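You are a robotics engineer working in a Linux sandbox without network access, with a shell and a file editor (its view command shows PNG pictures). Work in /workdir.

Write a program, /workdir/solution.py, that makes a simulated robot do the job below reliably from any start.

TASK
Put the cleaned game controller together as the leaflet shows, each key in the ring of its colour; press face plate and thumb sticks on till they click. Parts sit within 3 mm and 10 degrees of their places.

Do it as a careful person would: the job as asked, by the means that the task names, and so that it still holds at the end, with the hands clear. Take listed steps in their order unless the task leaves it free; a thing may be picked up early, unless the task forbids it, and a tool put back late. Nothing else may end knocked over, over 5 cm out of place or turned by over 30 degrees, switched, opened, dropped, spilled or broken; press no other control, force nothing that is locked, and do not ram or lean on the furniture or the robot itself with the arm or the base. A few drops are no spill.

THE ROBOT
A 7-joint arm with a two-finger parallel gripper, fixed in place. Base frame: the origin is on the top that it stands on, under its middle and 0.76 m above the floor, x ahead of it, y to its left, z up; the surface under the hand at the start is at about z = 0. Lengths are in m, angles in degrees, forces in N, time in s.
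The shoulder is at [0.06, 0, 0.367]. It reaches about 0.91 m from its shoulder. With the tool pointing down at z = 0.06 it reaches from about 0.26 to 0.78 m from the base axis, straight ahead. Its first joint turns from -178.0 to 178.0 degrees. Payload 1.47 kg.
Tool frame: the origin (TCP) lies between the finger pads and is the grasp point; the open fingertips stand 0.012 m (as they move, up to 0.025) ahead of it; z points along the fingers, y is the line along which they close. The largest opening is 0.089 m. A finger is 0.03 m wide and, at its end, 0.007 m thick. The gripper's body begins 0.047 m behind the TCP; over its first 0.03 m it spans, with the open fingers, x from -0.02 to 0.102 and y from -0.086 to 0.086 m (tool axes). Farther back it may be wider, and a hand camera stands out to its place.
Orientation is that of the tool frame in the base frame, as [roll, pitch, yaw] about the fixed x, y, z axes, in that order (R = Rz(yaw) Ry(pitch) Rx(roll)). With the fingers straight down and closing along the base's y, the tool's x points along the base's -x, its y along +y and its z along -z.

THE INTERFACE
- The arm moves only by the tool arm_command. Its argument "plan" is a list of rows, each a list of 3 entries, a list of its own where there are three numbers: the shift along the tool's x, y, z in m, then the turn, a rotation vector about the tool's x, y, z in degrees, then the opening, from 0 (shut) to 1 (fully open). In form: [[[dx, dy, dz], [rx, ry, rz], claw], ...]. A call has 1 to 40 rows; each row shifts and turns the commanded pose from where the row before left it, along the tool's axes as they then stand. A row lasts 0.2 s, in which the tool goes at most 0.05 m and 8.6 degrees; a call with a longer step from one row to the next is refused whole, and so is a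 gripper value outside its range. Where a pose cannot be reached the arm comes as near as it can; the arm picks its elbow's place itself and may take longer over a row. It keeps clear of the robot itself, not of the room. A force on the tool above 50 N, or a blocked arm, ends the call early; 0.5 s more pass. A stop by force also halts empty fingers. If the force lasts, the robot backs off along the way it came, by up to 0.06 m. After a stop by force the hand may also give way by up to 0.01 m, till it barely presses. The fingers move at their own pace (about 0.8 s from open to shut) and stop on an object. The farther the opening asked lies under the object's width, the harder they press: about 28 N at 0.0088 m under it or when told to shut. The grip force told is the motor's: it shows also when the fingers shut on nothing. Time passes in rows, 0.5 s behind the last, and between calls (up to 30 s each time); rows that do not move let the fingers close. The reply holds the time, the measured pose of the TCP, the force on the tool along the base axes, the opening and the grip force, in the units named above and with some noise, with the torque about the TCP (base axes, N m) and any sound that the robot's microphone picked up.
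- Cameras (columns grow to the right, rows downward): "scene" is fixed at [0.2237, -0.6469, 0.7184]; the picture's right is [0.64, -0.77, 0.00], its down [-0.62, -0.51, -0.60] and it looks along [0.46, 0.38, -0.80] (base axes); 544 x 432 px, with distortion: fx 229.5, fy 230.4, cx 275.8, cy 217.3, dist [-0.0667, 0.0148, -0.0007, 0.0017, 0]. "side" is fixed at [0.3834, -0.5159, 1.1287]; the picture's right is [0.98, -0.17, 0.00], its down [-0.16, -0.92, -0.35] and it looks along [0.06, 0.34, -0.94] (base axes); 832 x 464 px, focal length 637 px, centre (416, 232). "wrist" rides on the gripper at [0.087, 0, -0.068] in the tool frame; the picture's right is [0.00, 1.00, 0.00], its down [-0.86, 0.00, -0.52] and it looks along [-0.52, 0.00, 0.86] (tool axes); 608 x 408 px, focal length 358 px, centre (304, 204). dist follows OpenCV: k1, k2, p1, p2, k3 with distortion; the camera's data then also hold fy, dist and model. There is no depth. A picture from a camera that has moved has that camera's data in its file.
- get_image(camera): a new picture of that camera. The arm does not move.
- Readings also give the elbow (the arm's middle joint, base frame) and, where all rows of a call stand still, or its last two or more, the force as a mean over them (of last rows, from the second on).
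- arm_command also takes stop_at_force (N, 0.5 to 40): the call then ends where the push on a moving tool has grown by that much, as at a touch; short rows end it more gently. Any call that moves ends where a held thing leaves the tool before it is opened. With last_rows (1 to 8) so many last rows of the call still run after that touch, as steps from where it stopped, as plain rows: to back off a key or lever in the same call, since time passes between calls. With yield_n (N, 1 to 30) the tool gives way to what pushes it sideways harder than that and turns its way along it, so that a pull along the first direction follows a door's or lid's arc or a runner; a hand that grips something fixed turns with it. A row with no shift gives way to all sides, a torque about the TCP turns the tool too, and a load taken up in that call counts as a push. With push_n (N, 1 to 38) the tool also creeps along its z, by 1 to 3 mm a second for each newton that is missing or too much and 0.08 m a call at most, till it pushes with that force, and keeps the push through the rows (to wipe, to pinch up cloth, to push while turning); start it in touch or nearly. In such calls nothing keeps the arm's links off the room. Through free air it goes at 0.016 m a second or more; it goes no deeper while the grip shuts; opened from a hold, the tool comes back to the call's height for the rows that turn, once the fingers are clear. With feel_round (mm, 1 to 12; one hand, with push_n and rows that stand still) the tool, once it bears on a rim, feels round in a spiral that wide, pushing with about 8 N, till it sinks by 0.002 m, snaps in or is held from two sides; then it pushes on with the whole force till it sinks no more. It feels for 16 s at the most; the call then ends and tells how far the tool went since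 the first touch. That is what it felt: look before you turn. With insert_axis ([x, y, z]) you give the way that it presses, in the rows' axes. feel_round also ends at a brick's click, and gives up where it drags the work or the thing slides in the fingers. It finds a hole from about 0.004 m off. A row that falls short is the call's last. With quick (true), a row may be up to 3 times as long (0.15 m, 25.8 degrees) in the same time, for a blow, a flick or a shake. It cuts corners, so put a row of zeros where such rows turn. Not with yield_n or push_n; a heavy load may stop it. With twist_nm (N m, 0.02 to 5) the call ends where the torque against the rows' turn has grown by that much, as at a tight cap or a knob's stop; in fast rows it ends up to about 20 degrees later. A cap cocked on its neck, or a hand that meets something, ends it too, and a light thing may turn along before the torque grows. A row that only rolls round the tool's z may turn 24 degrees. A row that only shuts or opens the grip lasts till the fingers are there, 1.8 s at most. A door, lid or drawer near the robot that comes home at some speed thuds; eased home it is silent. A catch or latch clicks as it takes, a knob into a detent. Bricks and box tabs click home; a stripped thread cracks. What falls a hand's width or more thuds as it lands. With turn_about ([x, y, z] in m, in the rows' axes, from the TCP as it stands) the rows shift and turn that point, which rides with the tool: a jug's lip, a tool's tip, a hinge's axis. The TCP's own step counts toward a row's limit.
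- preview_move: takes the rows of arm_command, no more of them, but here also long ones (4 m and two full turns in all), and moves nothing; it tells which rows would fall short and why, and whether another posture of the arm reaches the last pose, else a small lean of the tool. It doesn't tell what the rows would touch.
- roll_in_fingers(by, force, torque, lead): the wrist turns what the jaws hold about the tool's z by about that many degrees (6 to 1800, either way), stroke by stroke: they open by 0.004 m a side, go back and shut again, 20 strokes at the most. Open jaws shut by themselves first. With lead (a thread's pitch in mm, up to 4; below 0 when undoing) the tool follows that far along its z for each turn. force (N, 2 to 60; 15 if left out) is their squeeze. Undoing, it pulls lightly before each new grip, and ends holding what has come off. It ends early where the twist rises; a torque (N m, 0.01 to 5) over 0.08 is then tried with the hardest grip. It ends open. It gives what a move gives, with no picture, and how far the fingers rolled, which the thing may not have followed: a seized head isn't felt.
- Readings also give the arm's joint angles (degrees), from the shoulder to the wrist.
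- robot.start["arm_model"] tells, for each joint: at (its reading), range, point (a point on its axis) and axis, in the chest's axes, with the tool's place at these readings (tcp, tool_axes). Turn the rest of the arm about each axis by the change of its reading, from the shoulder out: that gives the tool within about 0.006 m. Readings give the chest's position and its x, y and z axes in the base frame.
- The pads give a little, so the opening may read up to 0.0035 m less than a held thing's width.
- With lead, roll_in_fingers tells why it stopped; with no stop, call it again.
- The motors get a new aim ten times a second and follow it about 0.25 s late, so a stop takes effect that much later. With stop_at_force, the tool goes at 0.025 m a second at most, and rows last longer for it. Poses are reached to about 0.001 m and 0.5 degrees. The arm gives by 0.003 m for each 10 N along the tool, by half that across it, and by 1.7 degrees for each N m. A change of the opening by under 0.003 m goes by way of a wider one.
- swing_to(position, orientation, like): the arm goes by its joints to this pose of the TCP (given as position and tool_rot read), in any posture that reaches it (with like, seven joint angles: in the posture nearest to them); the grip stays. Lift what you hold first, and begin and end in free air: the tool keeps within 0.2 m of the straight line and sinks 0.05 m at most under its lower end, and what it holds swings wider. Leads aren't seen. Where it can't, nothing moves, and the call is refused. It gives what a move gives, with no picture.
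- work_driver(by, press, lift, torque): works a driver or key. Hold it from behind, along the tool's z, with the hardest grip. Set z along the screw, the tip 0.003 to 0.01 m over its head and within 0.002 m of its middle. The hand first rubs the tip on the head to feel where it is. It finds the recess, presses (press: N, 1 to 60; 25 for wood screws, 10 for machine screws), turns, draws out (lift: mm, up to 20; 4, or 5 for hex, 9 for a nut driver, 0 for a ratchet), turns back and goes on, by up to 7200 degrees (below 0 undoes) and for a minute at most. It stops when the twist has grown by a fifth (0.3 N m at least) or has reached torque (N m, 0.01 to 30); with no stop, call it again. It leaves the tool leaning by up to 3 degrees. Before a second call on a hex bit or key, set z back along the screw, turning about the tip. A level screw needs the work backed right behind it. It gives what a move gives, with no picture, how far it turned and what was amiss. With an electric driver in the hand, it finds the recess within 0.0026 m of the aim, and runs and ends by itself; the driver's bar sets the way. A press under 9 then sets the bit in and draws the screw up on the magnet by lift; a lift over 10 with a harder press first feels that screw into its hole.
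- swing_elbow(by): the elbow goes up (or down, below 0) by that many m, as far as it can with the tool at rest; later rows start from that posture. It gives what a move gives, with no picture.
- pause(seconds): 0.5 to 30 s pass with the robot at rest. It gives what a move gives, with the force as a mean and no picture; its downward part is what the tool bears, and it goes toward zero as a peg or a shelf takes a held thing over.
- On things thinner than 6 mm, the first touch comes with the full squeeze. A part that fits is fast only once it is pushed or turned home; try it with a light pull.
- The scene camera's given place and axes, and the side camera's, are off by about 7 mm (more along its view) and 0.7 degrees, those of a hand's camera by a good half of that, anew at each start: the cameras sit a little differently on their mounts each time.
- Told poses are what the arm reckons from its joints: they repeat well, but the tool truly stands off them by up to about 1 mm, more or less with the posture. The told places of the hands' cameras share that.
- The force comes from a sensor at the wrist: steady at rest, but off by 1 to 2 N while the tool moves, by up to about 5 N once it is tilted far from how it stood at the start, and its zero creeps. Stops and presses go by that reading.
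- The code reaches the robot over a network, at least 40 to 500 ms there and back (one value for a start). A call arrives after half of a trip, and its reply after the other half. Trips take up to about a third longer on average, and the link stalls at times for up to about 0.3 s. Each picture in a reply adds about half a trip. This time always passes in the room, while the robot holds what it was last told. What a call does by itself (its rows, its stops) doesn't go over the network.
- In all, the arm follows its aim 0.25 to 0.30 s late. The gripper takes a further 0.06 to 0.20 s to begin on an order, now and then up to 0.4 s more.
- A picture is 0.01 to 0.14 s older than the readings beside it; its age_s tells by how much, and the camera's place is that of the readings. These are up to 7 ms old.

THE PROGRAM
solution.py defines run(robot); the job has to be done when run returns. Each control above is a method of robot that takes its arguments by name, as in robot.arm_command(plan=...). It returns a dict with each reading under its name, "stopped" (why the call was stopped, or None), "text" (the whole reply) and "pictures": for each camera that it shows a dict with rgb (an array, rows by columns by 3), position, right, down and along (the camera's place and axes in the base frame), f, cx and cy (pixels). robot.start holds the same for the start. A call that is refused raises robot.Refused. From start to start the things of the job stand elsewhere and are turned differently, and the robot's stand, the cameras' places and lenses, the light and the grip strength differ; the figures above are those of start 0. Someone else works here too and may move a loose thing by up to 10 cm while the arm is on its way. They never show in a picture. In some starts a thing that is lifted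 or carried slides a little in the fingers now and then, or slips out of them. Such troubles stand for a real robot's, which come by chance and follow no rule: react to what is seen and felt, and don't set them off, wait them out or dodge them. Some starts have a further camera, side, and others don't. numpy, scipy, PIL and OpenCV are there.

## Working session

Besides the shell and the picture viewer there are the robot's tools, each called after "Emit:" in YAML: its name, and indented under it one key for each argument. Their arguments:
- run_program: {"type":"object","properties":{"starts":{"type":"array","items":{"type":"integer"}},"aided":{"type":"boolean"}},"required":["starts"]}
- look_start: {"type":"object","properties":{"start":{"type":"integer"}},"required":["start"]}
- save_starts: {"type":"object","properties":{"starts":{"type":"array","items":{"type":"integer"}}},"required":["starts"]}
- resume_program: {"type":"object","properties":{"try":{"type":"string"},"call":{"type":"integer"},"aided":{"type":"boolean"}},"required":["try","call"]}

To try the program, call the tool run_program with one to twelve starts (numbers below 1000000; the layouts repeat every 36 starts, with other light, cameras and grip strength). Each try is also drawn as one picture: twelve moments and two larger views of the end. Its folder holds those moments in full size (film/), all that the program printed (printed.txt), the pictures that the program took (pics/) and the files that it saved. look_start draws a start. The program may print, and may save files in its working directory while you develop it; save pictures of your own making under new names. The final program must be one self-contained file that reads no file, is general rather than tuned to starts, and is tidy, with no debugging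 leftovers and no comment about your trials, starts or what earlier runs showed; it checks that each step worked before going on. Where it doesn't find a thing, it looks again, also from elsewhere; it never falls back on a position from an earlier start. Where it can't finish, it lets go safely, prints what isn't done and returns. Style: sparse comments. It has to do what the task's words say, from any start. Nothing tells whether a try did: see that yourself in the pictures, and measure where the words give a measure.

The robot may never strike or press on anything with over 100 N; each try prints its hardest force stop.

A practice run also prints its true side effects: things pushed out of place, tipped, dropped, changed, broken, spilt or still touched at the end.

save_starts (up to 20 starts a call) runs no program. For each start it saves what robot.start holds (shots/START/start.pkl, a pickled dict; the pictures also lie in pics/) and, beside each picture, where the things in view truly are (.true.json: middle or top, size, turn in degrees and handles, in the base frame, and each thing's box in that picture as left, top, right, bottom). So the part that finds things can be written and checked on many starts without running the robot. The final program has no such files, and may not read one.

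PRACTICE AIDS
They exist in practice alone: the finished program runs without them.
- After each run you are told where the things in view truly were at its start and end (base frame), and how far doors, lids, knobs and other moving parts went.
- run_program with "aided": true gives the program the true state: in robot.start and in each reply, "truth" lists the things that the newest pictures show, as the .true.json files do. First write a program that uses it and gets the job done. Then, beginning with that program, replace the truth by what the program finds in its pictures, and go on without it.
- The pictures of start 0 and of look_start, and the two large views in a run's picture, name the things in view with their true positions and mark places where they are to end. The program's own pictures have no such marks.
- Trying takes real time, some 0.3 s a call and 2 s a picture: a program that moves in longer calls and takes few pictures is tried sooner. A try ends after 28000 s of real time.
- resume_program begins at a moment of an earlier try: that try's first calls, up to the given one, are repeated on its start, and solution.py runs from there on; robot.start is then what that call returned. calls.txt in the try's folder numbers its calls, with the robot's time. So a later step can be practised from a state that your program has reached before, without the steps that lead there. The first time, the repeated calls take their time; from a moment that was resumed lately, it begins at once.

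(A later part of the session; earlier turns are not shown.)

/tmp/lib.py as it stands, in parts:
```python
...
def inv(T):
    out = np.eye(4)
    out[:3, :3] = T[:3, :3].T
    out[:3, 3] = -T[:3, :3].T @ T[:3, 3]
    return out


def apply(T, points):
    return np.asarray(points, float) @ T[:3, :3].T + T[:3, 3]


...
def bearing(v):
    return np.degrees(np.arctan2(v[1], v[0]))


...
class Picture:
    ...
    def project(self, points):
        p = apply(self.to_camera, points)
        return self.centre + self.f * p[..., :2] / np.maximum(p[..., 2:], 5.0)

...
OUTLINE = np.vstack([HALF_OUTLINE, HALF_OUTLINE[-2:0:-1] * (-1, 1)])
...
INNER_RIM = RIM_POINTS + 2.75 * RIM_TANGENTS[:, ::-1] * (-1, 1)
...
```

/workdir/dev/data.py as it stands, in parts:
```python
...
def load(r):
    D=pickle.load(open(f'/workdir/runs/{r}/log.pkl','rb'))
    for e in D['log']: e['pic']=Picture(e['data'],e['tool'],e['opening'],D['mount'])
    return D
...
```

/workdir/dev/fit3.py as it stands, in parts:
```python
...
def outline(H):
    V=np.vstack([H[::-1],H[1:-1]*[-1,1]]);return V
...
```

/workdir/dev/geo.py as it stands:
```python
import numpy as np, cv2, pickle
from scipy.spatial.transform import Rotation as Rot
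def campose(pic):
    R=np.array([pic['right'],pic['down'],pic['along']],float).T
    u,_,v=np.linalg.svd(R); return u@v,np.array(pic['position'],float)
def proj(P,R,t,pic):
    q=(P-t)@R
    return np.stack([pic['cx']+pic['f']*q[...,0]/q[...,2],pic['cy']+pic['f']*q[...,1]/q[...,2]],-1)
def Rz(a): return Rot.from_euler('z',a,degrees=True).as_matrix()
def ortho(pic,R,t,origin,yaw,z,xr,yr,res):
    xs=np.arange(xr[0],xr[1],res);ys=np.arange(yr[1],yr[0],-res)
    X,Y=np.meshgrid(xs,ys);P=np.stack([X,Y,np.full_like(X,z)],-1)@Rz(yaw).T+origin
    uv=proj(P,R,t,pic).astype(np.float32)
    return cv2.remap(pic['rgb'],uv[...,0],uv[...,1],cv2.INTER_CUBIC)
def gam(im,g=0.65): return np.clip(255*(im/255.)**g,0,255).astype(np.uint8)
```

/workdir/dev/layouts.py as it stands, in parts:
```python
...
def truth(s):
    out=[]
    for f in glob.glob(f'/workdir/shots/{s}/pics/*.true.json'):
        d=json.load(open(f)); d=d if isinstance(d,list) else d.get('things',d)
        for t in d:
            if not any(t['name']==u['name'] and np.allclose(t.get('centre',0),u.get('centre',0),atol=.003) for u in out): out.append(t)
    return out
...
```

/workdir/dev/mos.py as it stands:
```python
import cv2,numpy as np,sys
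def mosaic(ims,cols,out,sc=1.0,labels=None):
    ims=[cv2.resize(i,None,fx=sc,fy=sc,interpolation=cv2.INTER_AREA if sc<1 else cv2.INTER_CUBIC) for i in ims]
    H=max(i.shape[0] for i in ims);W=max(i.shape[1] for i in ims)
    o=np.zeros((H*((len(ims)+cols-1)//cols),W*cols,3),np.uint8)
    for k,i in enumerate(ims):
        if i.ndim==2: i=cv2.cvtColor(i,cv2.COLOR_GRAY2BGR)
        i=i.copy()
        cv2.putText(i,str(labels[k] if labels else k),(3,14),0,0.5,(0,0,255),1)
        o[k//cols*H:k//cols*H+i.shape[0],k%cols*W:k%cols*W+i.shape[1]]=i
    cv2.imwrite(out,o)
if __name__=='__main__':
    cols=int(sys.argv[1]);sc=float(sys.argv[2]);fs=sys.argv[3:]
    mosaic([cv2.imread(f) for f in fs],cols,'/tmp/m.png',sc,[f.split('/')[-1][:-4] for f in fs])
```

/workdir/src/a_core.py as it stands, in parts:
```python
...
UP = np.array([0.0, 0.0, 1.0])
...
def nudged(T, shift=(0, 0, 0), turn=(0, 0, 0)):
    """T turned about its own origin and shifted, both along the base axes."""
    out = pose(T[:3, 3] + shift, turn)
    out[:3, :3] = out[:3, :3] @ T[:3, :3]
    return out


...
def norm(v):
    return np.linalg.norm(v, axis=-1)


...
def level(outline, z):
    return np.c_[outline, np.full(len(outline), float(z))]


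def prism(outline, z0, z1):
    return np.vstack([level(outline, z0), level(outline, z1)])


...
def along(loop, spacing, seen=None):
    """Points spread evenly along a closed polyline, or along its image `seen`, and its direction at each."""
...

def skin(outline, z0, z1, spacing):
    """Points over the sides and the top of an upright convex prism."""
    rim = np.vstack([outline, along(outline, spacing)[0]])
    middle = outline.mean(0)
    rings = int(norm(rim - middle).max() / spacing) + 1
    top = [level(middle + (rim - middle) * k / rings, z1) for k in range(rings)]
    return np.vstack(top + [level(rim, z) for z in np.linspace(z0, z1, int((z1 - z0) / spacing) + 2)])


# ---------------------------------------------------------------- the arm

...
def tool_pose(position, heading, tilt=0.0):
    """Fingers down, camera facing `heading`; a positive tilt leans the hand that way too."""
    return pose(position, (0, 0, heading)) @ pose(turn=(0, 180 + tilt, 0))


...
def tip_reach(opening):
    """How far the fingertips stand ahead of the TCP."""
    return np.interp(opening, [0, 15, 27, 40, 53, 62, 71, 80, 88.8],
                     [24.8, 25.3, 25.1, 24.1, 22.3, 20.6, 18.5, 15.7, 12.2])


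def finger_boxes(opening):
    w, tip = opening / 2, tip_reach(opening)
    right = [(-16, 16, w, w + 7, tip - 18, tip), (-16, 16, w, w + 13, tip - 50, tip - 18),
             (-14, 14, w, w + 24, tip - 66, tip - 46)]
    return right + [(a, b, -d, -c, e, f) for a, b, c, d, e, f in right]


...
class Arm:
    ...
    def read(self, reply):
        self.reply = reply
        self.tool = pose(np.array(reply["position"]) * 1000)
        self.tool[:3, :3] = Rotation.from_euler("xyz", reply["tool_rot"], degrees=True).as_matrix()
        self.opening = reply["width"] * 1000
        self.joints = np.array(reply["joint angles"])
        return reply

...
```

```bash
cd /workdir; cat src/d_parts.py src/f_job.py
```

```text
# ---------------------------------------------------------------- the loose parts

def lathe(*profile):
    return np.vstack([level(circle(radius), z) for radius, z in profile])


def block(a, b, height):
    return np.vstack([level(rectangle(a - 1.2, b - 1.2), 0), prism(rectangle(a, b), 1.2, height)])


class Kind:
    """A sort of part: convex pieces, with the origin moved to their middle.

    `tint` is its colour as log(red / green) and log(blue / green), `period` the turn after which it looks the same
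    (0 if round), and `rests` the ways it can lie, each a roll about its axis and then a tilt, upright first.
    """

    def __init__(self, name, pieces, tint, contrast, period, rests, top=None):
        self.name, self.tint, self.contrast, self.period = name, np.array(tint), contrast, period
        self.half = max(p[:, 2].max() for p in pieces) / 2
        self.pieces = [p - self.half * UP for p in pieces]
        self.points = np.vstack(self.pieces)
        self.radius = norm(self.points).max()
        self.top = None if top is None else along(level(top, self.half), 1.0)
        self.rests = [pose(turn=(0, tilt, 0)) @ pose(turn=(0, 0, roll)) for roll, tilt in rests]
        self.rests = [nudged(T, -apply(T, self.points)[:, 2].min() * UP) for T in self.rests]

    def headings(self, rest, step):
        return np.arange(0, 360 if abs(rest[2, 2]) < 0.9 else self.period or 1, step)

    def edges(self, T, picture):
        """Points of the outline and of the top's rim, with their normals in the picture."""
        pieces = [apply(T, p) for p in self.pieces]
        hulls = [p[cv2.convexHull(np.float32(picture.project(p)), returnPoints=False)[:, 0]] for p in pieces]
        spacing = 0.7 * picture.f / norm(T[:3, 3] - picture.eye)
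        loops = [along(hull, spacing, picture.project(hull)) for hull in hulls]
        if len(hulls) == 2:
            for k, other in enumerate(picture.project(hull) for hull in hulls[::-1]):
                outward = unit(np.roll(other, -1, 0) - other)[:, ::-1] * (1, -1)
                free = ((picture.project(loops[k][0])[:, None] - other) * outward).sum(2).max(1) > -0.05
                loops[k] = loops[k][0][free], loops[k][1][free]
        if self.top and T[:3, 2] @ (picture.eye - apply(T, self.half * UP)) > 0:
            loops.append((apply(T, self.top[0]), self.top[1] @ T[:3, :3].T))
        points, tangents = (np.vstack(x) for x in zip(*loops))
        return points, picture.normals(points, tangents)

    @staticmethod
    def slope(colours):
        return norm(gaussian_filter1d(colours, 2, axis=1, order=1)) / 0.7

    def off_colour(self, tint):
        """How far colours are from this kind's, which glare may pale."""
        palest = 1 if norm(self.tint) < 0.3 else 0.9 if self.tint[1] > 0 else 0.45
        depth = np.clip(tint @ self.tint / norm(self.tint) ** 2, palest, 1.5)
        return norm(tint - depth[..., None] * self.tint)


KEY_BODY = [lathe((4.2, 0), (5.4, 1.2), (5.4, 17.4), (3.6, 19.8), (1.0, 20.5))]
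KEYS = [Kind(f"{colour} key", KEY_BODY, tint, contrast, 0, [(0, 0), (0, 90)]) for colour, tint, contrast in (
    ("blue", (-0.36, 0.5), 0.28), ("red", (0.86, -0.09), 0.5), ("yellow", (0.17, -1.07), 0.5),
    ("green", (-0.64, -0.53), 0.5))]
BATTERY = Kind("battery", [block(17.9, 9.9, 13)], (0.41, -0.84), 0.45, 180, [(0, 0), (90, 90)], rectangle(17.9, 9.9))
MOTOR = Kind("motor", [lathe((6.8, 0), (8, 1.2), (8, 11.8), (6.9, 13))], (-0.03, 0), 0.13, 0, [(0, 0), (0, 90)],
             circle(6.9))
CROSS_KEY = Kind("cross key", [block(13.2, 4.45, 20), block(4.45, 13.2, 20)], (-0.04, 0.1), 0.24, 90,
                 [(0, 0), (0, 90), (45, 90)], plus(13.2, 4.45))
STICK = Kind("thumb stick", [lathe((4.55, 0), (4.55, 17)), lathe((9.4, 17), (9.4, 24.2), (8.8, 24.9))], (-0.04, 0.1),
             0.24, 0, [(0, 0), (0, 74.5), (0, 180)])
KINDS = [*KEYS, BATTERY, MOTOR, CROSS_KEY, STICK]


class Part:
    def __init__(self, kind, T, share):
        self.kind, self.pose, self.share = kind, T, share
        self.centre = T[:3, 3]
        self.pieces = [apply(T, p) for p in kind.pieces]


def tint_of(rgb, white):
    logs = np.log(rgb + 8) - np.log(white + 8)
    return logs[..., ::2] - logs[..., 1:2]


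def standing_out(picture, bench, covers):
    """How much each pixel differs from the bare rack, mat or bench top; nothing where these are covered."""
    size = picture.f / picture.eye[2]
    smooth = cv2.GaussianBlur(picture.rgb, (0, 0), 0.7 * size)
    rack, mat = (picture.mask([apply(bench, skin(*box, 30))]) for box in ((RACK, 0, RACK_TOP), (MAT, -MAT_TOP, 0)))
    holes = picture.mask([apply(bench, level(circle(6, c), RACK_TOP)) for c in RACK_HOLES])
    ground = picture.on_level(np.dstack(np.indices(mat.shape)[::-1]), 0)
    searched = ~picture.fingers & ~picture.mask(covers, 2) & (apply(inv(bench), ground)[..., 1] > BENCH_FRONT)
    contrast = np.ones(mat.shape)
    for surface in (rack & ~holes, mat & (holes | ~rack), ~mat):
        if (surface & searched).any():
            alone = np.where((surface & searched)[..., None], smooth, np.median(smooth[surface & searched], 0))
            around = np.float32(cv2.medianBlur(np.uint8(alone), 2 * int(32 * size) + 1))
            shade = np.abs(np.log((smooth[..., 1] + 8) / (around[..., 1] + 8)))
            differs = norm(tint_of(smooth, around)) + 0.3 * shade.clip(0, 0.5)
            contrast = np.where(cv2.dilate(np.uint8(surface), np.ones((5, 5))), np.minimum(contrast, differs), contrast)
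    return contrast * searched


def spots(picture, contrast):
    """The middles of the patches that stand out and have edges on several sides."""
    size = picture.f / picture.eye[2]
    contrast = cv2.morphologyEx(np.float32(contrast), cv2.MORPH_OPEN, np.ones((int(4 * size),) * 2))
    contrast = cv2.GaussianBlur(contrast, (0, 0), 3 * size)
    edged = cv2.GaussianBlur(norm(picture.field), (0, 0), 7 * size) - norm(cv2.GaussianBlur(picture.field, (0, 0), 7 * size))
    peaks = (contrast == cv2.dilate(contrast, np.ones((int(12 * size),) * 2))) & (contrast > 0.06) & (edged > 0.05)
    return np.argwhere(peaks)[:, ::-1]


def doubled(normals):
    return np.c_[normals[:, 0] ** 2 - normals[:, 1] ** 2, 2 * normals.prod(1)]


def guesses(kind, picture, pixel, floor, white):
    """For each rest of a kind, the pose near a pixel that best matches the picture's edges and colours."""
    cell = picture.f / norm(picture.on_level(pixel, floor) - picture.eye)
    reach, half = int(10 + 0.5 * kind.radius), int(1.4 * kind.radius)
    steps = np.arange(-half - reach, half + reach + 1) * cell
    patch = sample(cv2.blur(picture.rgb, (int(cell / 2) * 2 + 1,) * 2), np.dstack(np.meshgrid(steps, steps)) + pixel)
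    scene = np.float32(np.dstack([edge_field(patch), np.exp(-(kind.off_colour(tint_of(patch, white)) / 0.17) ** 2)]))
    for rest in kind.rests:
        z, best = floor + rest[2, 3], []
        for heading in kind.headings(rest, 10 if rest is kind.rests[0] else 15):
            T = nudged(rest, picture.on_level(pixel, z) - rest[:3, 3], (0, 0, heading))
            points, normals = kind.edges(T, picture)
            cells = np.round((picture.project(points) - pixel) / cell + half).astype(np.int32).clip(0, 2 * half)
            inside = cv2.fillConvexPoly(np.zeros((2 * half + 1,) * 2, np.float32), cv2.convexHull(cells), 1)
            stencil = inside[..., None] * np.float32([0, 0, 0.5]) / inside.sum()
            np.add.at(stencil[..., :2], (cells[:, 1], cells[:, 0]), doubled(normals) / len(cells))
            _, match, _, at = cv2.minMaxLoc(cv2.matchTemplate(scene, stencil, cv2.TM_CCORR))
            middle = picture.on_level(pixel + (np.array(at) - reach) * cell, z)
            best.append((match, kind, rest, nudged(T, middle - T[:3, 3])))
        yield max(best, key=lambda b: b[0])


def likeness(kind, T, pictures, white):
    """How well the pictures bear out a part's outline and colour, from 0 to 1."""
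    support, colours, contrasts = [], [], []
    for picture in pictures:
        points, normals = kind.edges(T, picture)
        pixels = picture.project(points)
        seen = picture.shows(pixels)
        if seen.mean() > 0.4:
            support += list((sample(picture.field, pixels[None, seen])[0] * doubled(normals[seen])).sum(1))
            inside = picture.mask([apply(T, 0.9 * p) for p in kind.pieces]) & (picture.contrast > 0)
            colours += list(picture.rgb[inside])
            contrasts += list(picture.contrast[inside])
    if len(colours) < 30 or kind.off_colour(np.median(tint_of(np.array(colours), white), 0)) > 0.21:
        return 0.0
    return np.mean(support) * min(1, np.median(contrasts) / kind.contrast) ** 2


def footings(kind, rest, T, eye, pictures, bench):
    """Fits a part seen from the eye at T: on each level near it, and leaning from one level to the other."""
    ring = level(circle(15, n=12), 0)
    levels = ground_at(bench, T[:3, 3] + ring)
    doubt = 0.06 * (rest is not kind.rests[0])

    def at(floor):
        return nudged(T, (T[:3, 3] - eye) * (floor + rest[2, 3] - T[2, 3]) / (T[2, 3] - eye[2]))

    for floor in np.unique(levels):
        fitted = fit(kind, at(floor), pictures, (3, 3, 0.4, 0.2, 0.2, 10))[0]
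        if ground_at(bench, fitted[:3, 3] + ring / 6).max() == floor:
            yield fitted, doubt
    if np.ptp(levels):
        uphill = unit((levels - levels.mean()) @ ring)
        fitted = fit(kind, nudged(at(levels.min() + 3), turn=16 * np.cross(uphill, UP)), pictures, (3, 3, 2, 6, 6, 10))[0]
        if abs(lean_of(fitted) - lean_of(rest)) > 6:
            yield fitted, doubt + 0.04


def recognise(pictures, bench, white, covers, wanted=lambda point: True):
    """The parts that the pictures show, the surest first."""
    found, tried = [], []
    for picture in pictures:
        picture.contrast = standing_out(picture, bench, covers)
    for picture in pictures:
        smooth = cv2.blur(picture.rgb, (5, 5))
        for pixel in spots(picture, picture.contrast):
            point, tint = picture.on_level(pixel, 14), tint_of(smooth[pixel[1], pixel[0]], white)
            options = [guess for kind in KINDS if wanted(point) and kind.off_colour(tint) < 0.28
                       for guess in guesses(kind, picture, pixel, ground_at(bench, point), white)]
            for match, kind, rest, T in options:
                if match < 0.45 or any(r is rest and norm(offset(U, T)[:3]) < 1.5 for r, U in tried) \
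                        or likeness(kind, T, [picture], white) < 0.15:
                    continue
                tried.append((rest, T))
                found += [Part(kind, fitted, likeness(kind, fitted, pictures, white) - doubt)
                          for fitted, doubt in footings(kind, rest, T, picture.eye, pictures, bench)]
    parts, taken = [], False
    for part in sorted((p for p in found if p.share > 0.25), key=lambda p: -p.share):
        area = np.array([picture.mask(part.pieces) for picture in pictures])
        if (area & taken).sum() < 0.4 * area.sum():
            parts.append(part)
            taken = taken | area
    return parts


# ---------------------------------------------------------------- the job

LOOSE = (20, 20, 20, 5, 5, 5)


class Job:
    def __init__(self, robot):
        self.robot, self.arm = robot, Arm(robot)
        self.mount = CAMERA_MOUNT
        self.bench = self.shell = None

    def picture(self):
        data = self.robot.get_image(camera="wrist")["pictures"]["wrist"]
        return Picture(data, self.arm.tool, self.arm.opening, self.mount)

    def room(self):
        return Room(self.bench, [(apply(self.bench, skin(rectangle(270, 110), 30, 45, 15)), 0)])

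    def travel(self, goal, room, load=()):
        for posture in postures_for(self.arm, goal, room)[:9:3]:
            path = route(self.arm, posture, room, load)
            try:
                for joints in path or ():
                    self.arm.swing(joints)
            except self.robot.Refused:
                print("REFUSED", np.round(self.arm.joints), np.round(joints))
                continue
            if path:
                return
        raise Trouble("no clear way for the hand")

    def look(self, target, distance, heading=None, tilt=OVERHEAD):
        """Takes a picture of the target from the free pose nearest to the wished one."""
        room, best = self.room(), None
        wish = heading_of(self.arm.tool) if heading is None else heading
        options = [(abs(turn) * (0.2 if heading is None else 2) + 2 * lean + extra, turn, lean, extra)
                   for turn in range(-180, 180, 20) for lean in (0, 15, 30, 45) for extra in (0, 40)]
        for cost, turn, lean, extra in sorted(options):
            if best and cost > best[0]:
                break
            T = tool_pose((0, 0, 0), wish + turn, tilt - lean)
            T = nudged(T, target - apply(T @ self.mount, (0, 0, distance + extra)))
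            if room.clearance(T, self.arm.asked) > 10:
                for joints in postures_for(self.arm, T, room)[:1]:
                    cost += max(0, strain(joints) - 10) + 0.05 * abs(joints[6] - self.arm.joints[6])
                    best = (cost, T) if not best or cost < best[0] else best
        if not best:
            raise Trouble("no free place to look from")
        self.travel(best[1], room)
        return self.picture()

    def find_bench(self):
        pictures = list(self.robot.start["pictures"].values())
        for last_joint in (None, 0, 120, -120):
            if last_joint is not None:
                self.arm.swing(np.r_[self.arm.joints[:6], last_joint])
                pictures += self.robot.get_image(camera="wrist")["pictures"].values()
            mat, match = find_mat(pictures)
            if match > 0.2:
                self.bench = mat @ pose((0, -6, 0))
                return
        raise Trouble("the mat is not in sight")

    def find_shell(self):
        for spot in ((0, 0), (60, -60), (-80, -20), (150, 0)):
            picture = self.look(apply(self.bench, (*spot, 0)), 280, tilt=20)
            guess, match = find_drawing(picture, SHELL_DRAWING, MAT_TOP + RIM)
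            shell, share = fit(SHELL, nudged(guess, MAT_TOP * UP), [picture], (9, 9, 6, 0.5, 0.5, 4))
            print("shell", round(match, 2), round(share, 2), np.round(offset(self.bench, shell), 1))
            if match > 0.4 and share > 0.5:
                self.shell = pose(shell[:3, 3] * (1, 1, 0) + MAT_TOP * UP, (0, 0, bearing(shell[:3, 0])))
                return
        raise Trouble("the shell is not in sight")

    def calibrate(self):
        """Finds how the camera sits on the hand from views of the shell all round."""
        turns = [(70, 230, OVERHEAD), (80, 160, 0), (150, 160, 0), (220, 160, 0), (290, 160, 0), (290, 190, 25)]
        views = []
        for turn, distance, tilt in turns if self.arm.joints[6] > 0 else turns[::-1]:
            picture = self.look(apply(self.shell, RIM * UP), distance, azimuth(self.shell) + turn, tilt)
            guess, _ = find_drawing(picture, SHELL_DRAWING, MAT_TOP + RIM)
            seen, share = fit(SHELL, nudged(guess, MAT_TOP * UP), [picture], LOOSE, (8, 6, 4, 3, 2, 1.5, 1.5))
            if share > 0.6:
                views.append((picture.tool, inv(seen) @ picture.camera))
        if len(views) < 4:
            raise Trouble("the shell is not seen well enough to calibrate the camera")

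        def unpack(x):
            return CAMERA_MOUNT @ pose(x[:3], x[3:6]), nudged(self.shell, x[6:9], (0, 0, x[9]))

        def misfit(x):
            mount, shell = unpack(x)
            errors = [offset(tool @ mount, shell @ camera) / np.repeat([0.3, 0.1], 3) for tool, camera in views]
            return np.concatenate(errors + [x[:3] / 5, x[3:6], [x[8] / 0.7]])

        solved = least_squares(misfit, np.zeros(10), loss="soft_l1")
        print("mount", len(views), np.round(solved.x, 2), np.abs(solved.fun[:-7]).max().round(1))
        self.mount, self.shell = unpack(solved.x)
        self.bench = self.shell
```

View /workdir/start0/pics/000_side.png

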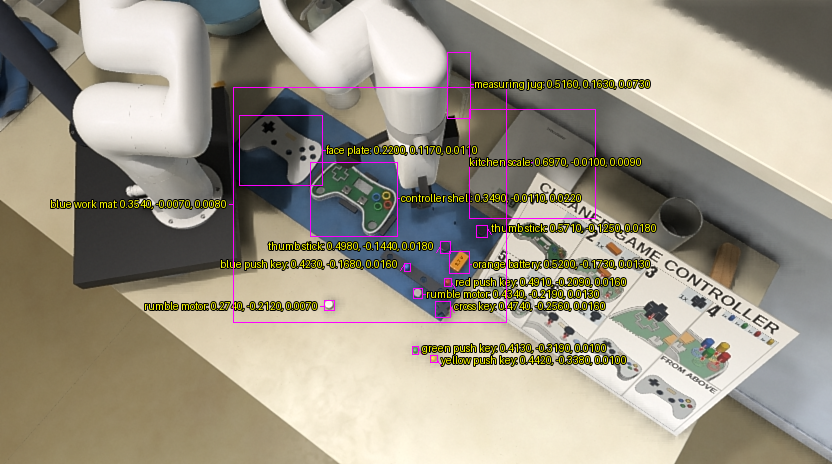

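```bash
cd /workdir; cat dev/data.py dev/t_det.py dev/t_plan.py dev/collect.py dev/layouts.py; ls shots/0/pics; python -c "
import json
for t in json.load(open('shots/0/pics/000_side.true.json')): print(t)
" | cut -c1-400 | head -40
```

```text
import sys; sys.path[:0]=['/tmp','/workdir/dev']
from lib import *
import pickle,glob,time
from mos import mosaic
from geo import gam
np.set_printoptions(suppress=True,precision=2,linewidth=200)
RUNS=['007_start12']+sorted(p.split('/')[-1] for p in glob.glob('/workdir/runs/013_start*'))
def load(r):
    D=pickle.load(open(f'/workdir/runs/{r}/log.pkl','rb'))
    for e in D['log']: e['pic']=Picture(e['data'],e['tool'],e['opening'],D['mount'])
    return D
def parts(e): return [t for t in e['truth'] if any(w in t['name'] for w in ('key','motor','stick','battery'))]
from data import *
def white_of(D):
    w=[]
    for e in D['log'][1:7]:
        p=e['pic']; px=p.project(apply(D['shell'],level((RIM_POINTS+INNER_RIM)/2,RIM))); px=px[p.shows(px)]
        w.append(np.median(sample(p.rgb,px[None])[0],0))
    return np.median(w,0)
NAME={'rumble motor':'motor','orange battery':'battery','cross key':'cross key','thumb stick':'thumb stick',**{c+' push key':c+' key' for c in('red','blue','green','yellow')}}
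def true_parts(D,i):
    L=D['log']
    for k in sorted(range(len(L)),key=lambda k:abs(k-i)):
        if len(parts(L[k]))>=10: return parts(L[k])
def plate_of(D):
    best=[]
    for i in (7,8,0):
        p=D['log'][i]['pic']; g,m=find_drawing(p,PLATE_DRAWING,15); T,sh=fit(PLATE,nudged(g,6*UP),[p],(9,9,6,1,1,4)); best.append((sh,i,T))
    return max(best)[2]
def covers(D):
    B=D['shell']
    return [apply(B,q) for q in FURNISHINGS+JIG+[prism(OUTLINE,0,RIM)]]+ROBOT_BASE+[apply(plate_of(D),prism(OUTLINE,0,9))]
if __name__=='__main__':
  ims=[]
  for r in sys.argv[1:]:
    D=load(r); white=white_of(D); C=covers(D)
    for i in range(7,11):
        p=D['log'][i]['pic']; t0=time.time()
        searched=~(p.fingers|p.mask(C,2))
        con=standing_out(p,D['shell'],C)
        im=gam(p.rgb[...,::-1]); im[~searched]//=2
        for px in spots(p,con): cv2.circle(im,tuple(px.tolist()),2,(0,0,255),-1)
        print(r,i,time.time()-t0); ims+=[im,np.uint8((con*600).clip(0,255))]
  mosaic(ims,4,'/tmp/m.png',0.8)
import sys; sys.path[:0]=['/tmp','/workdir/dev']
from lib import *
import pickle,time
M=pickle.load(open('/workdir/dev/matposes.pkl','rb'))
np.set_printoptions(suppress=True,precision=0,linewidth=200)
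class R:
    class Refused(Exception): pass
    def __init__(s,n): s.start=pickle.load(open(f'/workdir/shots/{n}/start.pkl','rb')); s.n=0; s.mx=np.zeros(7)
    def swing_to(s,position,orientation,like):
        s.n+=1; s.mx=np.maximum(s.mx,np.abs(like)); return {'position':position,'tool_rot':orientation,'joint angles':like,'width':0.0888,'stopped':None}
for s in map(int,sys.argv[1:]) if sys.argv[1:] else range(36):
    r=R(s); j=Job(r); j.picture=lambda:None; j.bench=j.shell=M[s]; t=time.time(); out=[]
    todo=[((0,0,0),280,None,20)]+[((0,0,18),d,azimuth(M[s])+h,tl) for h,d,tl in [(70, 230, OVERHEAD), (80, 160, 0), (150, 160, 0), (190, 170, 25), (230, 160, 0), (300, 160, 0)]]
    todo+=[((*xy,0),300,None,OVERHEAD) for xy in ((-140,10),(20,-170),(240,-170),(190,40))]+[((*xy,0),150,None,25) for xy in ((-182,0),(260,80),(350,-100),(0,-250),(116,192),(-200,-80))]
    for p,d,h,tl in todo:
        n=r.n
        try: j.look(apply(M[s],p),d,h,tl); out.append('%d/%d'%(r.n-n,np.degrees(np.arctan2(j.arm.tool[2,0],-j.arm.tool[2,2]))+.5))
        except Trouble as e: out.append(str(e))
    print(s,' '.join(out),round(time.time()-t,1),r.mx)

import pickle
def run(robot):
    np.set_printoptions(suppress=True,linewidth=200)
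    job = Job(robot); log=[]; last={}
    def picture():
        rep=robot.get_image(camera='wrist'); data=rep['pictures']['wrist']
        last['t']=rep.get('truth',[])
        log.append(dict(tag=last.get('tag'),data=data,tool=job.arm.tool,opening=job.arm.opening,truth=last['t'],joints=job.arm.joints))
        return Picture(data, job.arm.tool, job.arm.opening, job.mount)
    job.picture=picture
    try:
        job.find_bench(); job.find_shell(); job.calibrate()
        seen=list(robot.start['truth'])
        for xy in ((-140,10),(20,-170),(240,-170),(190,40)):
            last['tag']=('survey',xy); job.look(apply(job.shell,(*xy,0)),300)
            seen=last['t']+[t for t in seen if not any(t['name']==u['name'] and norm(np.array(t['centre'])-u['centre'])<0.005 for u in last['t'])]
        for t in seen:
            if not any(w in t['name'] for w in ('key','motor','stick','battery','plate')): continue
            c=np.array(t['centre'])*1000; last['tag']=('close',t['name'],t['centre'])
            try:
                job.look(c,200 if 'plate' in t['name'] else 150,tilt=25)
                job.look(c,170 if 'plate' in t['name'] else 140,heading_of(job.arm.tool),tilt=-5)
            except Trouble as e: print('TROUBLE',t['name'],e)
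    finally:
        pickle.dump(dict(log=log,mount=job.mount,shell=job.shell),open('log.pkl','wb'))
import pickle,json,numpy as np,glob,os,sys
sys.path.insert(0,'/workdir/dev')
def truth(s):
    out=[]
    for f in glob.glob(f'/workdir/shots/{s}/pics/*.true.json'):
        d=json.load(open(f)); d=d if isinstance(d,list) else d.get('things',d)
        for t in d:
            if not any(t['name']==u['name'] and np.allclose(t.get('centre',0),u.get('centre',0),atol=.003) for u in out): out.append(t)
    return out
if __name__=='__main__':
    for s in range(36):
        t=truth(s); g=lambda n:[(x['centre'],x['yaw']) for x in t if x['name']==n]
        print(s,g('controller shell'),g('face plate'))
000_scene.json
000_scene.png
000_scene.true.json
000_side.json
000_side.png
000_side.true.json
000_wrist.json
000_wrist.png
000_wrist.true.json
time_s
things
```

```bash
cd /workdir; python -c "
import json
for t in json.load(open('shots/0/pics/000_side.true.json'))['things']: print(t)
" | cut -c1-330 | head -20
cat > dev/t_lay.py <<'E'
from data import *
from t_det import true_parts
from layouts import truth
M=pickle.load(open('/workdir/dev/matposes.pkl','rb'))
for s in range(36):
    t=[x for x in truth(s) if any(w in x['name'] for w in ('key','motor','stick','battery'))]
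    if len(t)<5: continue
    B=M[s]
    print(s,np.round(B[:2,3]),round(bearing(B[:3,0])),' '.join('%s(%d,%d,%d)'%(x['name'][:2]+x['name'].split()[-1][0],*apply(inv(B),np.array(x['centre'])*1000)) for x in t))
E
cat src/[a-z]_*.py > /tmp/lib.py; cd dev; python t_lay.py
```

```text
{'name': 'rumble motor', 'centre': [0.274, -0.212, 0.007], 'size': [0.016, 0.016, 0.013], 'yaw': -74.0, 'tilt': 0, 'foot_top_z': [0.0, 0.013], 'box': [324, 300, 334, 310]}
{'name': 'rumble motor', 'centre': [0.434, -0.219, 0.013], 'size': [0.016, 0.016, 0.013], 'yaw': -41.0, 'tilt': 0, 'foot_top_z': [0.006, 0.019], 'box': [413, 288, 422, 298]}
{'name': 'orange battery', 'centre': [0.52, -0.173, 0.013], 'size': [0.036, 0.02, 0.013], 'yaw': 45.0, 'tilt': 0, 'foot_top_z': [0.006, 0.019], 'box': [449, 251, 469, 273]}
{'name': 'yellow push key', 'centre': [0.442, -0.338, 0.01], 'size': [0.011, 0.011, 0.02], 'yaw': 103.0, 'tilt': 0, 'foot_top_z': [0.0, 0.021], 'box': [430, 355, 437, 362]}
{'name': 'red push key', 'centre': [0.491, -0.209, 0.016], 'size': [0.011, 0.011, 0.02], 'yaw': -60.0, 'tilt': 0, 'foot_top_z': [0.006, 0.027], 'box': [444, 278, 451, 286]}
{'name': 'green push key', 'centre': [0.413, -0.319, 0.01], 'size': [0.011, 0.011, 0.02], 'yaw': -33.0, 'tilt': 0, 'foot_top_z': [0.0, 0.021], 'box': [412, 346, 418, 354]}
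{'name': 'blue push key', 'centre': [0.423, -0.168, 0.016], 'size': [0.011, 0.011, 0.02], 'yaw': -45.0, 'tilt': 0, 'foot_top_z': [0.006, 0.027], 'box': [404, 263, 410, 271]}
{'name': 'cross key', 'centre': [0.474, -0.256, 0.016], 'size': [0.027, 0.027, 0.02], 'yaw': 115.0, 'tilt': 0, 'foot_top_z': [0.006, 0.026], 'box': [435, 301, 450, 317]}
{'name': 'face plate', 'centre': [0.22, 0.117, 0.011], 'size': [0.159, 0.097, 0.009], 'yaw': -45.0, 'tilt': 0, 'foot_top_z': [0.006, 0.015], 'box': [239, 115, 322, 185]}
{'name': 'thumb stick', 'centre': [0.571, -0.125, 0.018], 'size': [0.019, 0.019, 0.025], 'yaw': 170.0, 'tilt': 0, 'foot_top_z': [0.006, 0.031], 'box': [476, 225, 487, 237]}
{'name': 'thumb stick', 'centre': [0.498, -0.144, 0.018], 'size': [0.019, 0.019, 0.025], 'yaw': 75.0, 'tilt': 0, 'foot_top_z': [0.006, 0.031], 'box': [440, 241, 450, 253]}
{'name': 'controller shell', 'centre': [0.349, -0.011, 0.022], 'size': [0.159, 0.097, 0.031], 'yaw': -45.0, 'tilt': 0, 'foot_top_z': [0.006, 0.037], 'box': [310, 162, 397, 236]}
{'name': 'blue work mat', 'centre': [0.354, -0.007, 0.008], 'size': [0.54, 0.22, 0.016], 'yaw': -45.0, 'tilt': 0, 'foot_top_z': [0.0, 0.016], 'box': [233, 87, 506, 322]}
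{'name': 'kitchen scale tare button', 'centre': [0.675, -0.11, 0.019], 'handles': [[0.675, -0.11, 0.021]], 'moves': 'slides', 'axis': [0.0, 0.0, -1.0], 'now': -0.0, 'shut_open': [0.0, 0.002]}
{'name': 'measuring jug', 'centre': [0.516, 0.163, 0.073], 'size': [0.173, 0.12, 0.145], 'yaw': -35.0, 'tilt': 0, 'foot_top_z': [0.0, 0.145], 'handles': [[0.582, 0.117, 0.08]], 'box': [447, 52, 470, 118]}
{'name': 'kitchen scale', 'centre': [0.697, -0.01, 0.009], 'size': [0.17, 0.22, 0.018], 'yaw': -45.0, 'tilt': 0, 'foot_top_z': [0.0, 0.018], 'box': [469, 109, 595, 218]}
0 [349. -11.] -45 rum(88,-195,1) rum(206,-86,7) orb(235,6,7) yek(296,-165,4) rek(239,-39,10) grk(262,-172,4) blk(162,-58,10) crk(261,-84,10) ths(237,76,12) ths(198,11,12)
1 [491. -82.] -45 rum(210,-117,1) rum(333,-83,1) orb(239,-11,7) yek(200,-59,10) rek(79,-187,4) grk(316,-179,4) blk(162,-59,10) crk(239,-185,4) ths(135,65,12) ths(232,68,12)
2 [491. -82.] -45 rum(239,-17,7) rum(249,-196,1) orb(280,-86,4) yek(137,-213,4) rek(-203,-71,10) grk(320,-65,4) blk(-121,104,10) crk(229,105,10) ths(195,10,12) ths(251,68,12)
6 [420. -11.] -45 rum(134,6,7) rum(329,-72,1) orb(32,-153,1) yek(279,-63,4) rek(198,-79,10) grk(113,-245,4) blk(163,-58,10) crk(226,87,10) ths(134,65,12) ths(197,29,12)
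8 [455. -47.] -45 rum(135,5,7) rum(325,-122,1) orb(281,-156,1) yek(237,-127,4) rek(303,-87,4) grk(85,-136,4) blk(73,-173,4) crk(243,89,10) ths(213,7,12) ths(185,65,12)
12 [349. -11.] -45 rum(242,-176,1) rum(38,-234,1) orb(114,-241,1) yek(278,-92,4) rek(66,-174,4) grk(193,98,10) blk(226,-119,0) crk(250,9,10) ths(199,9,12) ths(326,-77,6)
13 [385. -47.] -45 rum(253,-33,7) rum(206,-12,7) orb(73,-229,1) yek(256,-159,4) rek(199,-99,10) grk(230,-117,4) blk(329,-87,4) crk(237,84,10) ths(238,-76,12) ths(197,109,12)
14 [420. -11.] -45 rum(223,74,7) rum(259,-100,7) orb(234,5,7) yek(259,83,10) rek(249,111,10) grk(326,-166,4) blk(263,51,10) crk(202,-112,7) ths(134,65,12) ths(185,66,12)
17 [349. -11.] -45 rum(237,-98,7) rum(279,-82,1) orb(198,1,7) yek(92,-161,4) rek(189,-164,4) grk(229,-215,4) blk(260,-50,10) crk(235,68,10) ths(242,-141,6) ths(223,-42,12)
18 [ 239. -255.] -90 rum(193,-28,7) rum(241,5,7) orb(217,-155,1) yek(210,1,10) rek(263,-179,4) grk(265,102,10) blk(150,-160,4) crk(235,67,10) ths(38,-154,6) ths(227,-75,12)
19 [385. -47.] -45 rum(196,65,7) rum(261,103,7) orb(246,-110,5) yek(189,-22,10) rek(105,-175,4) grk(214,-202,4) blk(-124,82,10) crk(230,12,10) ths(134,66,12) ths(210,111,12)
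21 [455. -47.] -45 rum(135,5,7) rum(193,-28,7) orb(210,20,7) yek(277,-76,4) rek(80,-215,4) grk(348,-156,4) blk(262,-115,4) crk(235,68,10) ths(-200,86,12) ths(49,-156,6)
24 [ 455. -117.] -45 rum(259,-113,2) rum(228,-77,7) orb(251,-26,7) yek(270,-185,4) rek(193,-21,10) grk(303,-74,4) blk(135,-144,4) crk(245,24,10) ths(135,66,12) ths(184,66,12)
26 [491. -82.] -45 rum(203,-38,7) rum(199,-6,7) orb(234,5,7) yek(246,54,10) rek(125,-235,4) grk(99,-180,4) blk(242,-194,4) crk(281,-69,7) ths(237,112,12) ths(184,65,12)
27 [385.  24.] -45 rum(213,63,7) rum(198,-31,7) orb(274,-223,1) yek(220,26,10) rek(-119,72,10) grk(119,-193,4) blk(186,-209,4) crk(252,-25,10) ths(135,65,12) ths(218,-118,6)
28 [385.  24.] -45 rum(134,5,7) rum(-148,-76,7) orb(278,-69,5) yek(235,-40,10) rek(116,198,4) grk(266,-112,4) blk(186,-103,10) crk(250,85,10) ths(135,65,12) ths(194,-36,12)
29 [ 385. -117.] -45 rum(193,-99,7) rum(201,-212,1) orb(234,6,7) yek(205,-143,4) rek(198,87,10) grk(359,-140,4) blk(62,-205,4) crk(234,68,10) ths(195,-21,12) ths(253,-100,12)
31 [455. -47.] -45 rum(260,-98,7) rum(231,63,7) orb(253,-158,1) yek(263,-36,10) rek(210,29,10) grk(190,-132,4) blk(198,-23,10) crk(214,-218,4) ths(209,-91,12) ths(185,65,12)
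33 [385. -47.] -45 rum(134,5,7) rum(122,-262,1) orb(214,-9,7) yek(193,-221,4) rek(58,-137,4) grk(255,-236,4) blk(163,-59,10) crk(245,60,10) ths(-123,-86,12) ths(185,65,12)
34 [491. -82.] -45 rum(217,-159,1) rum(278,-98,3) orb(170,-243,1) yek(194,5,10) rek(261,-35,10) grk(205,-92,10) blk(191,35,10) crk(234,68,10) ths(217,111,12) ths(184,65,12)
35 [ 385. -117.] -45 rum(-157,-72,7) rum(106,-249,1) orb(205,-22,7) yek(200,-120,-1) rek(45,-202,4) grk(203,40,10) blk(168,-199,4) crk(224,98,10) ths(149,-140,6) ths(211,-212,6)
```

```bash
cd /workdir/dev; cat > t_v.py <<'E'
from data import *
D=load('013_start0'); ims=[]
for i in (1,2,3,6):
    p=D['log'][i]['pic']
    c=p.project(apply(D['shell'],(0,0,18))).astype(int)
    im=gam(p.rgb[...,::-1]); im=cv2.resize(im,None,fx=2,fy=2,interpolation=cv2.INTER_CUBIC)
    ims.append(im[max(0,2*c[1]-300):2*c[1]+300, max(0,2*c[0]-400):2*c[0]+400])
mosaic(ims,2,'/tmp/m.png',1.0)
E
python t_v.py
```

```text
(no output)
```

View /tmp/m.png

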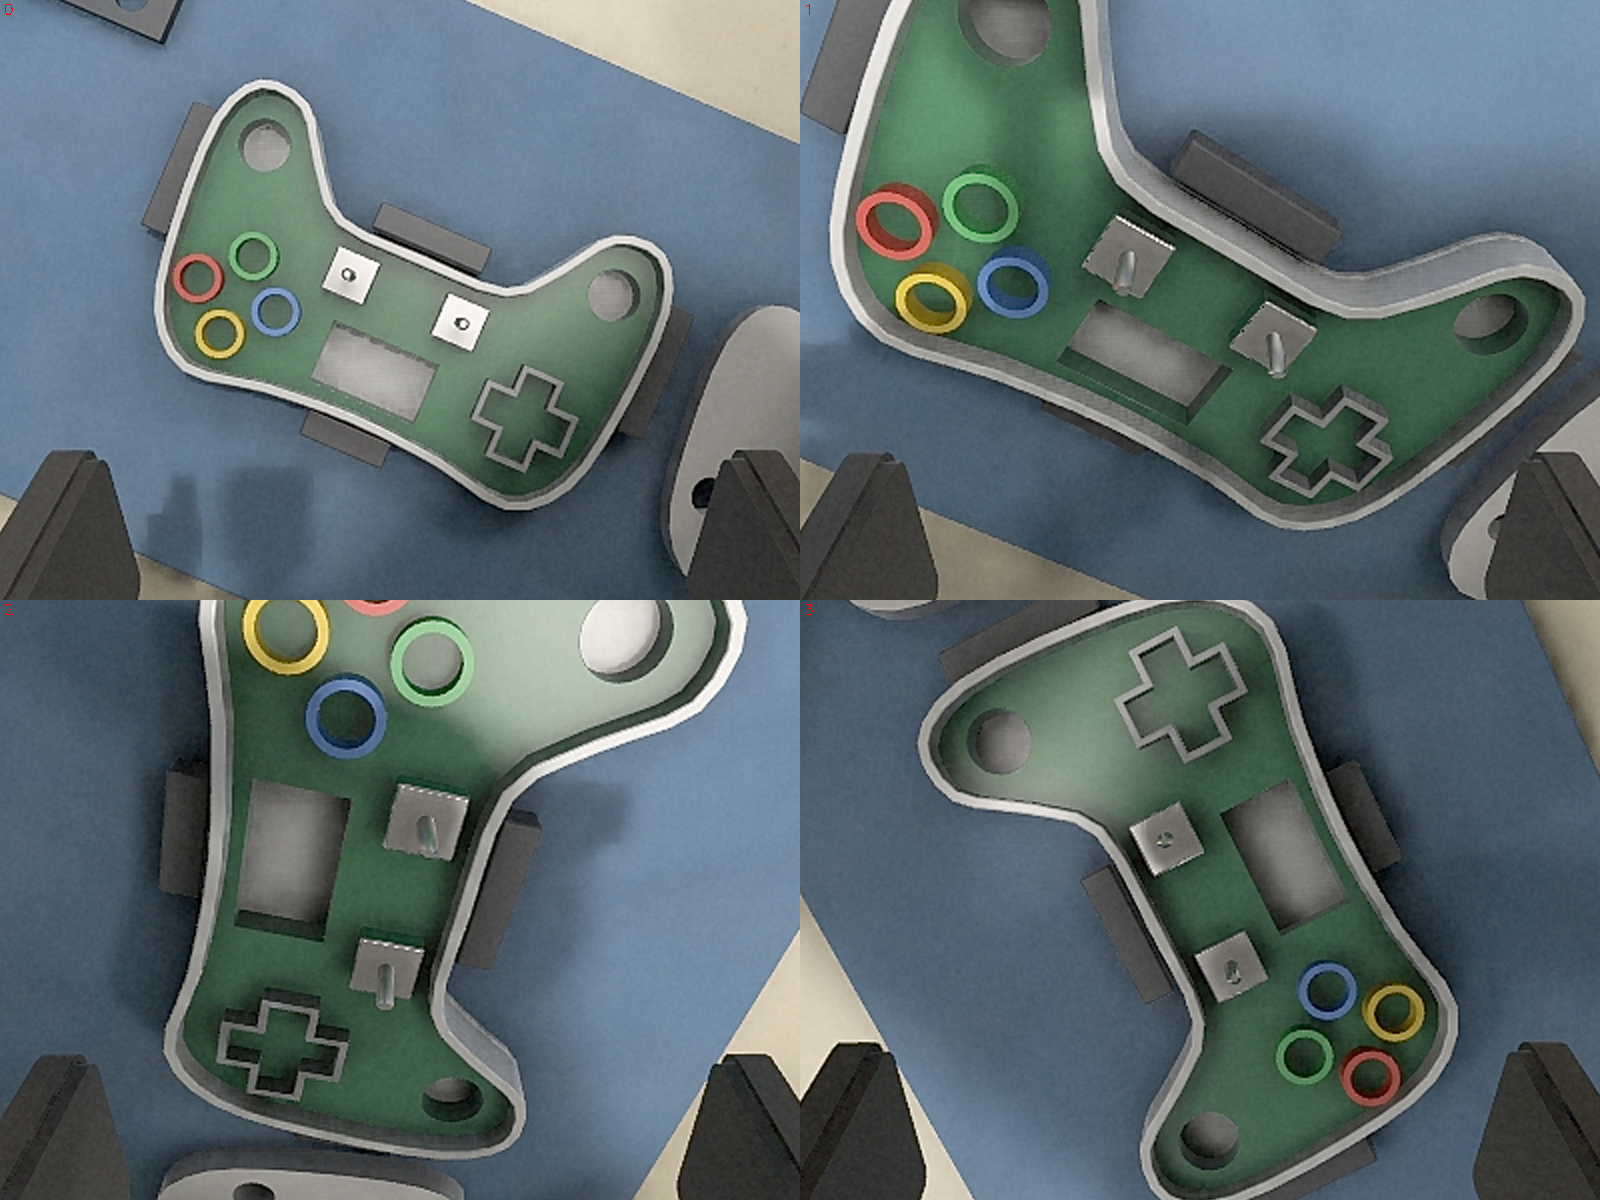

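```bash
cd /workdir; python - <<'E'
import re
p='src/a_core.py'; s=open(p).read()
old=s[s.index('def skin('):s.index('# ---------------------------------------------------------------- the arm')]
new='''def skin(outline, z0, z1, spacing):
    """Points over the sides and the top of an upright prism."""
    rim, contour = np.vstack([outline, along(outline, spacing)[0]]), np.float32(outline)
    grid = itertools.product(*(np.arange(a, b, spacing) for a, b in zip(outline.min(0), outline.max(0))))
    top = np.array([p for p in grid if cv2.pointPolygonTest(contour, p, False) > 0]).reshape(-1, 2)
    return np.vstack([level(top, z1)] + [level(rim, z) for z in np.linspace(z0, z1, int((z1 - z0) / spacing) + 2)])


'''
s=s.replace(old,new); open(p,'w').write(s)
E
cat src/[a-z]_*.py > /tmp/lib.py; cd dev; cat > t_well.py <<'E'
from data import *
rim=np.vstack([level(along(o,0.7)[0],z) for o in (OUTLINE,INNER_RIM) for z in (14,16,18)])
def clr(T,op):
    p=apply(inv(T),rim); least=20
    for box in np.array(finger_boxes(op)):
        b=np.maximum(box[0::2]-p,p-box[1::2]); least=min(least,(norm(b.clip(0))+b.max(1).clip(None,0)).min())
    return least
for pitch in (0,15,30,45):
  for low in (16.5,15,13):
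    best=[]
    for h in range(0,360,5):
      for u in (0,4,8,10.5,12,13,14):
        T=tool_pose((0,0,0),h,pitch); tip=tip_reach(17)
        c=np.array([62,-28.9,0])
        # point of the tip edge at x=u lies on the motor's axis
        T=nudged(T,c-apply(T,(u*(-1),0,tip)))
        lo=apply(T,np.array([(16,0,tip),(-16,0,tip)]))[:,2].min()
        T=nudged(T,(low-lo)*UP)
        best.append((round(clr(T,17),1),h,u,round(low-lo,1)))
    print(pitch,low,[b for b in sorted(best)[::-1] if b[3]<low+2.5][:4])
E
python t_well.py
```

```text
0 16.5 [(np.float64(-0.3), 300, 14, np.float64(16.5)), (np.float64(-0.3), 295, 14, np.float64(16.5)), (np.float64(-0.4), 300, 13, np.float64(16.5)), (np.float64(-0.5), 305, 14, np.float64(16.5))]
0 15 [(np.float64(-0.3), 300, 14, np.float64(15.0)), (np.float64(-0.3), 295, 14, np.float64(15.0)), (np.float64(-0.4), 300, 13, np.float64(15.0)), (np.float64(-0.5), 305, 14, np.float64(15.0))]
0 13 [(np.float64(-0.3), 300, 14, np.float64(13.0)), (np.float64(-0.3), 295, 14, np.float64(13.0)), (np.float64(-0.4), 300, 13, np.float64(13.0)), (np.float64(-0.5), 305, 14, np.float64(13.0))]
15 16.5 [(np.float64(0.6), 355, 12, np.float64(17.5)), (np.float64(0.6), 350, 12, np.float64(17.5)), (np.float64(0.6), 190, 13, np.float64(17.3)), (np.float64(0.6), 185, 13, np.float64(17.3))]
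15 15 [(np.float64(-0.1), 355, 10.5, np.float64(16.4)), (np.float64(-0.1), 350, 10.5, np.float64(16.4)), (np.float64(-0.1), 190, 10.5, np.float64(16.4)), (np.float64(-0.1), 175, 12, np.float64(16.0))]
15 13 [(np.float64(-0.4), 300, 14, np.float64(13.5)), (np.float64(-0.5), 305, 14, np.float64(13.5)), (np.float64(-0.5), 305, 13, np.float64(13.8)), (np.float64(-0.6), 295, 14, np.float64(13.5))]
30 16.5 [(np.float64(1.0), 200, 14, np.float64(17.5)), (np.float64(0.9), 355, 14, np.float64(17.5)), (np.float64(0.9), 355, 13, np.float64(18.0)), (np.float64(0.9), 200, 13, np.float64(18.0))]
30 15 [(np.float64(0.5), 355, 13, np.float64(16.5)), (np.float64(0.5), 350, 13, np.float64(16.5)), (np.float64(0.5), 190, 14, np.float64(16.0)), (np.float64(0.5), 185, 14, np.float64(16.0))]
30 13 [(np.float64(-0.0), 350, 12, np.float64(15.0)), (np.float64(-0.0), 180, 13, np.float64(14.5)), (np.float64(-0.0), 175, 13, np.float64(14.5)), (np.float64(-0.0), 165, 14, np.float64(14.0))]
45 16.5 [(np.float64(1.0), 200, 14, np.float64(17.9)), (np.float64(0.9), 355, 14, np.float64(17.9)), (np.float64(0.9), 0, 14, np.float64(17.9)), (np.float64(0.8), 355, 13, np.float64(18.6))]
45 15 [(np.float64(0.6), 350, 14, np.float64(16.4)), (np.float64(0.5), 355, 14, np.float64(16.4)), (np.float64(0.5), 205, 14, np.float64(16.4)), (np.float64(0.5), 200, 14, np.float64(16.4))]
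45 13 [(np.float64(-0.0), 350, 14, np.float64(14.4)), (np.float64(0.0), 345, 14, np.float64(14.4)), (np.float64(-0.0), 205, 14, np.float64(14.4)), (np.float64(-0.0), 0, 14, np.float64(14.4))]
```

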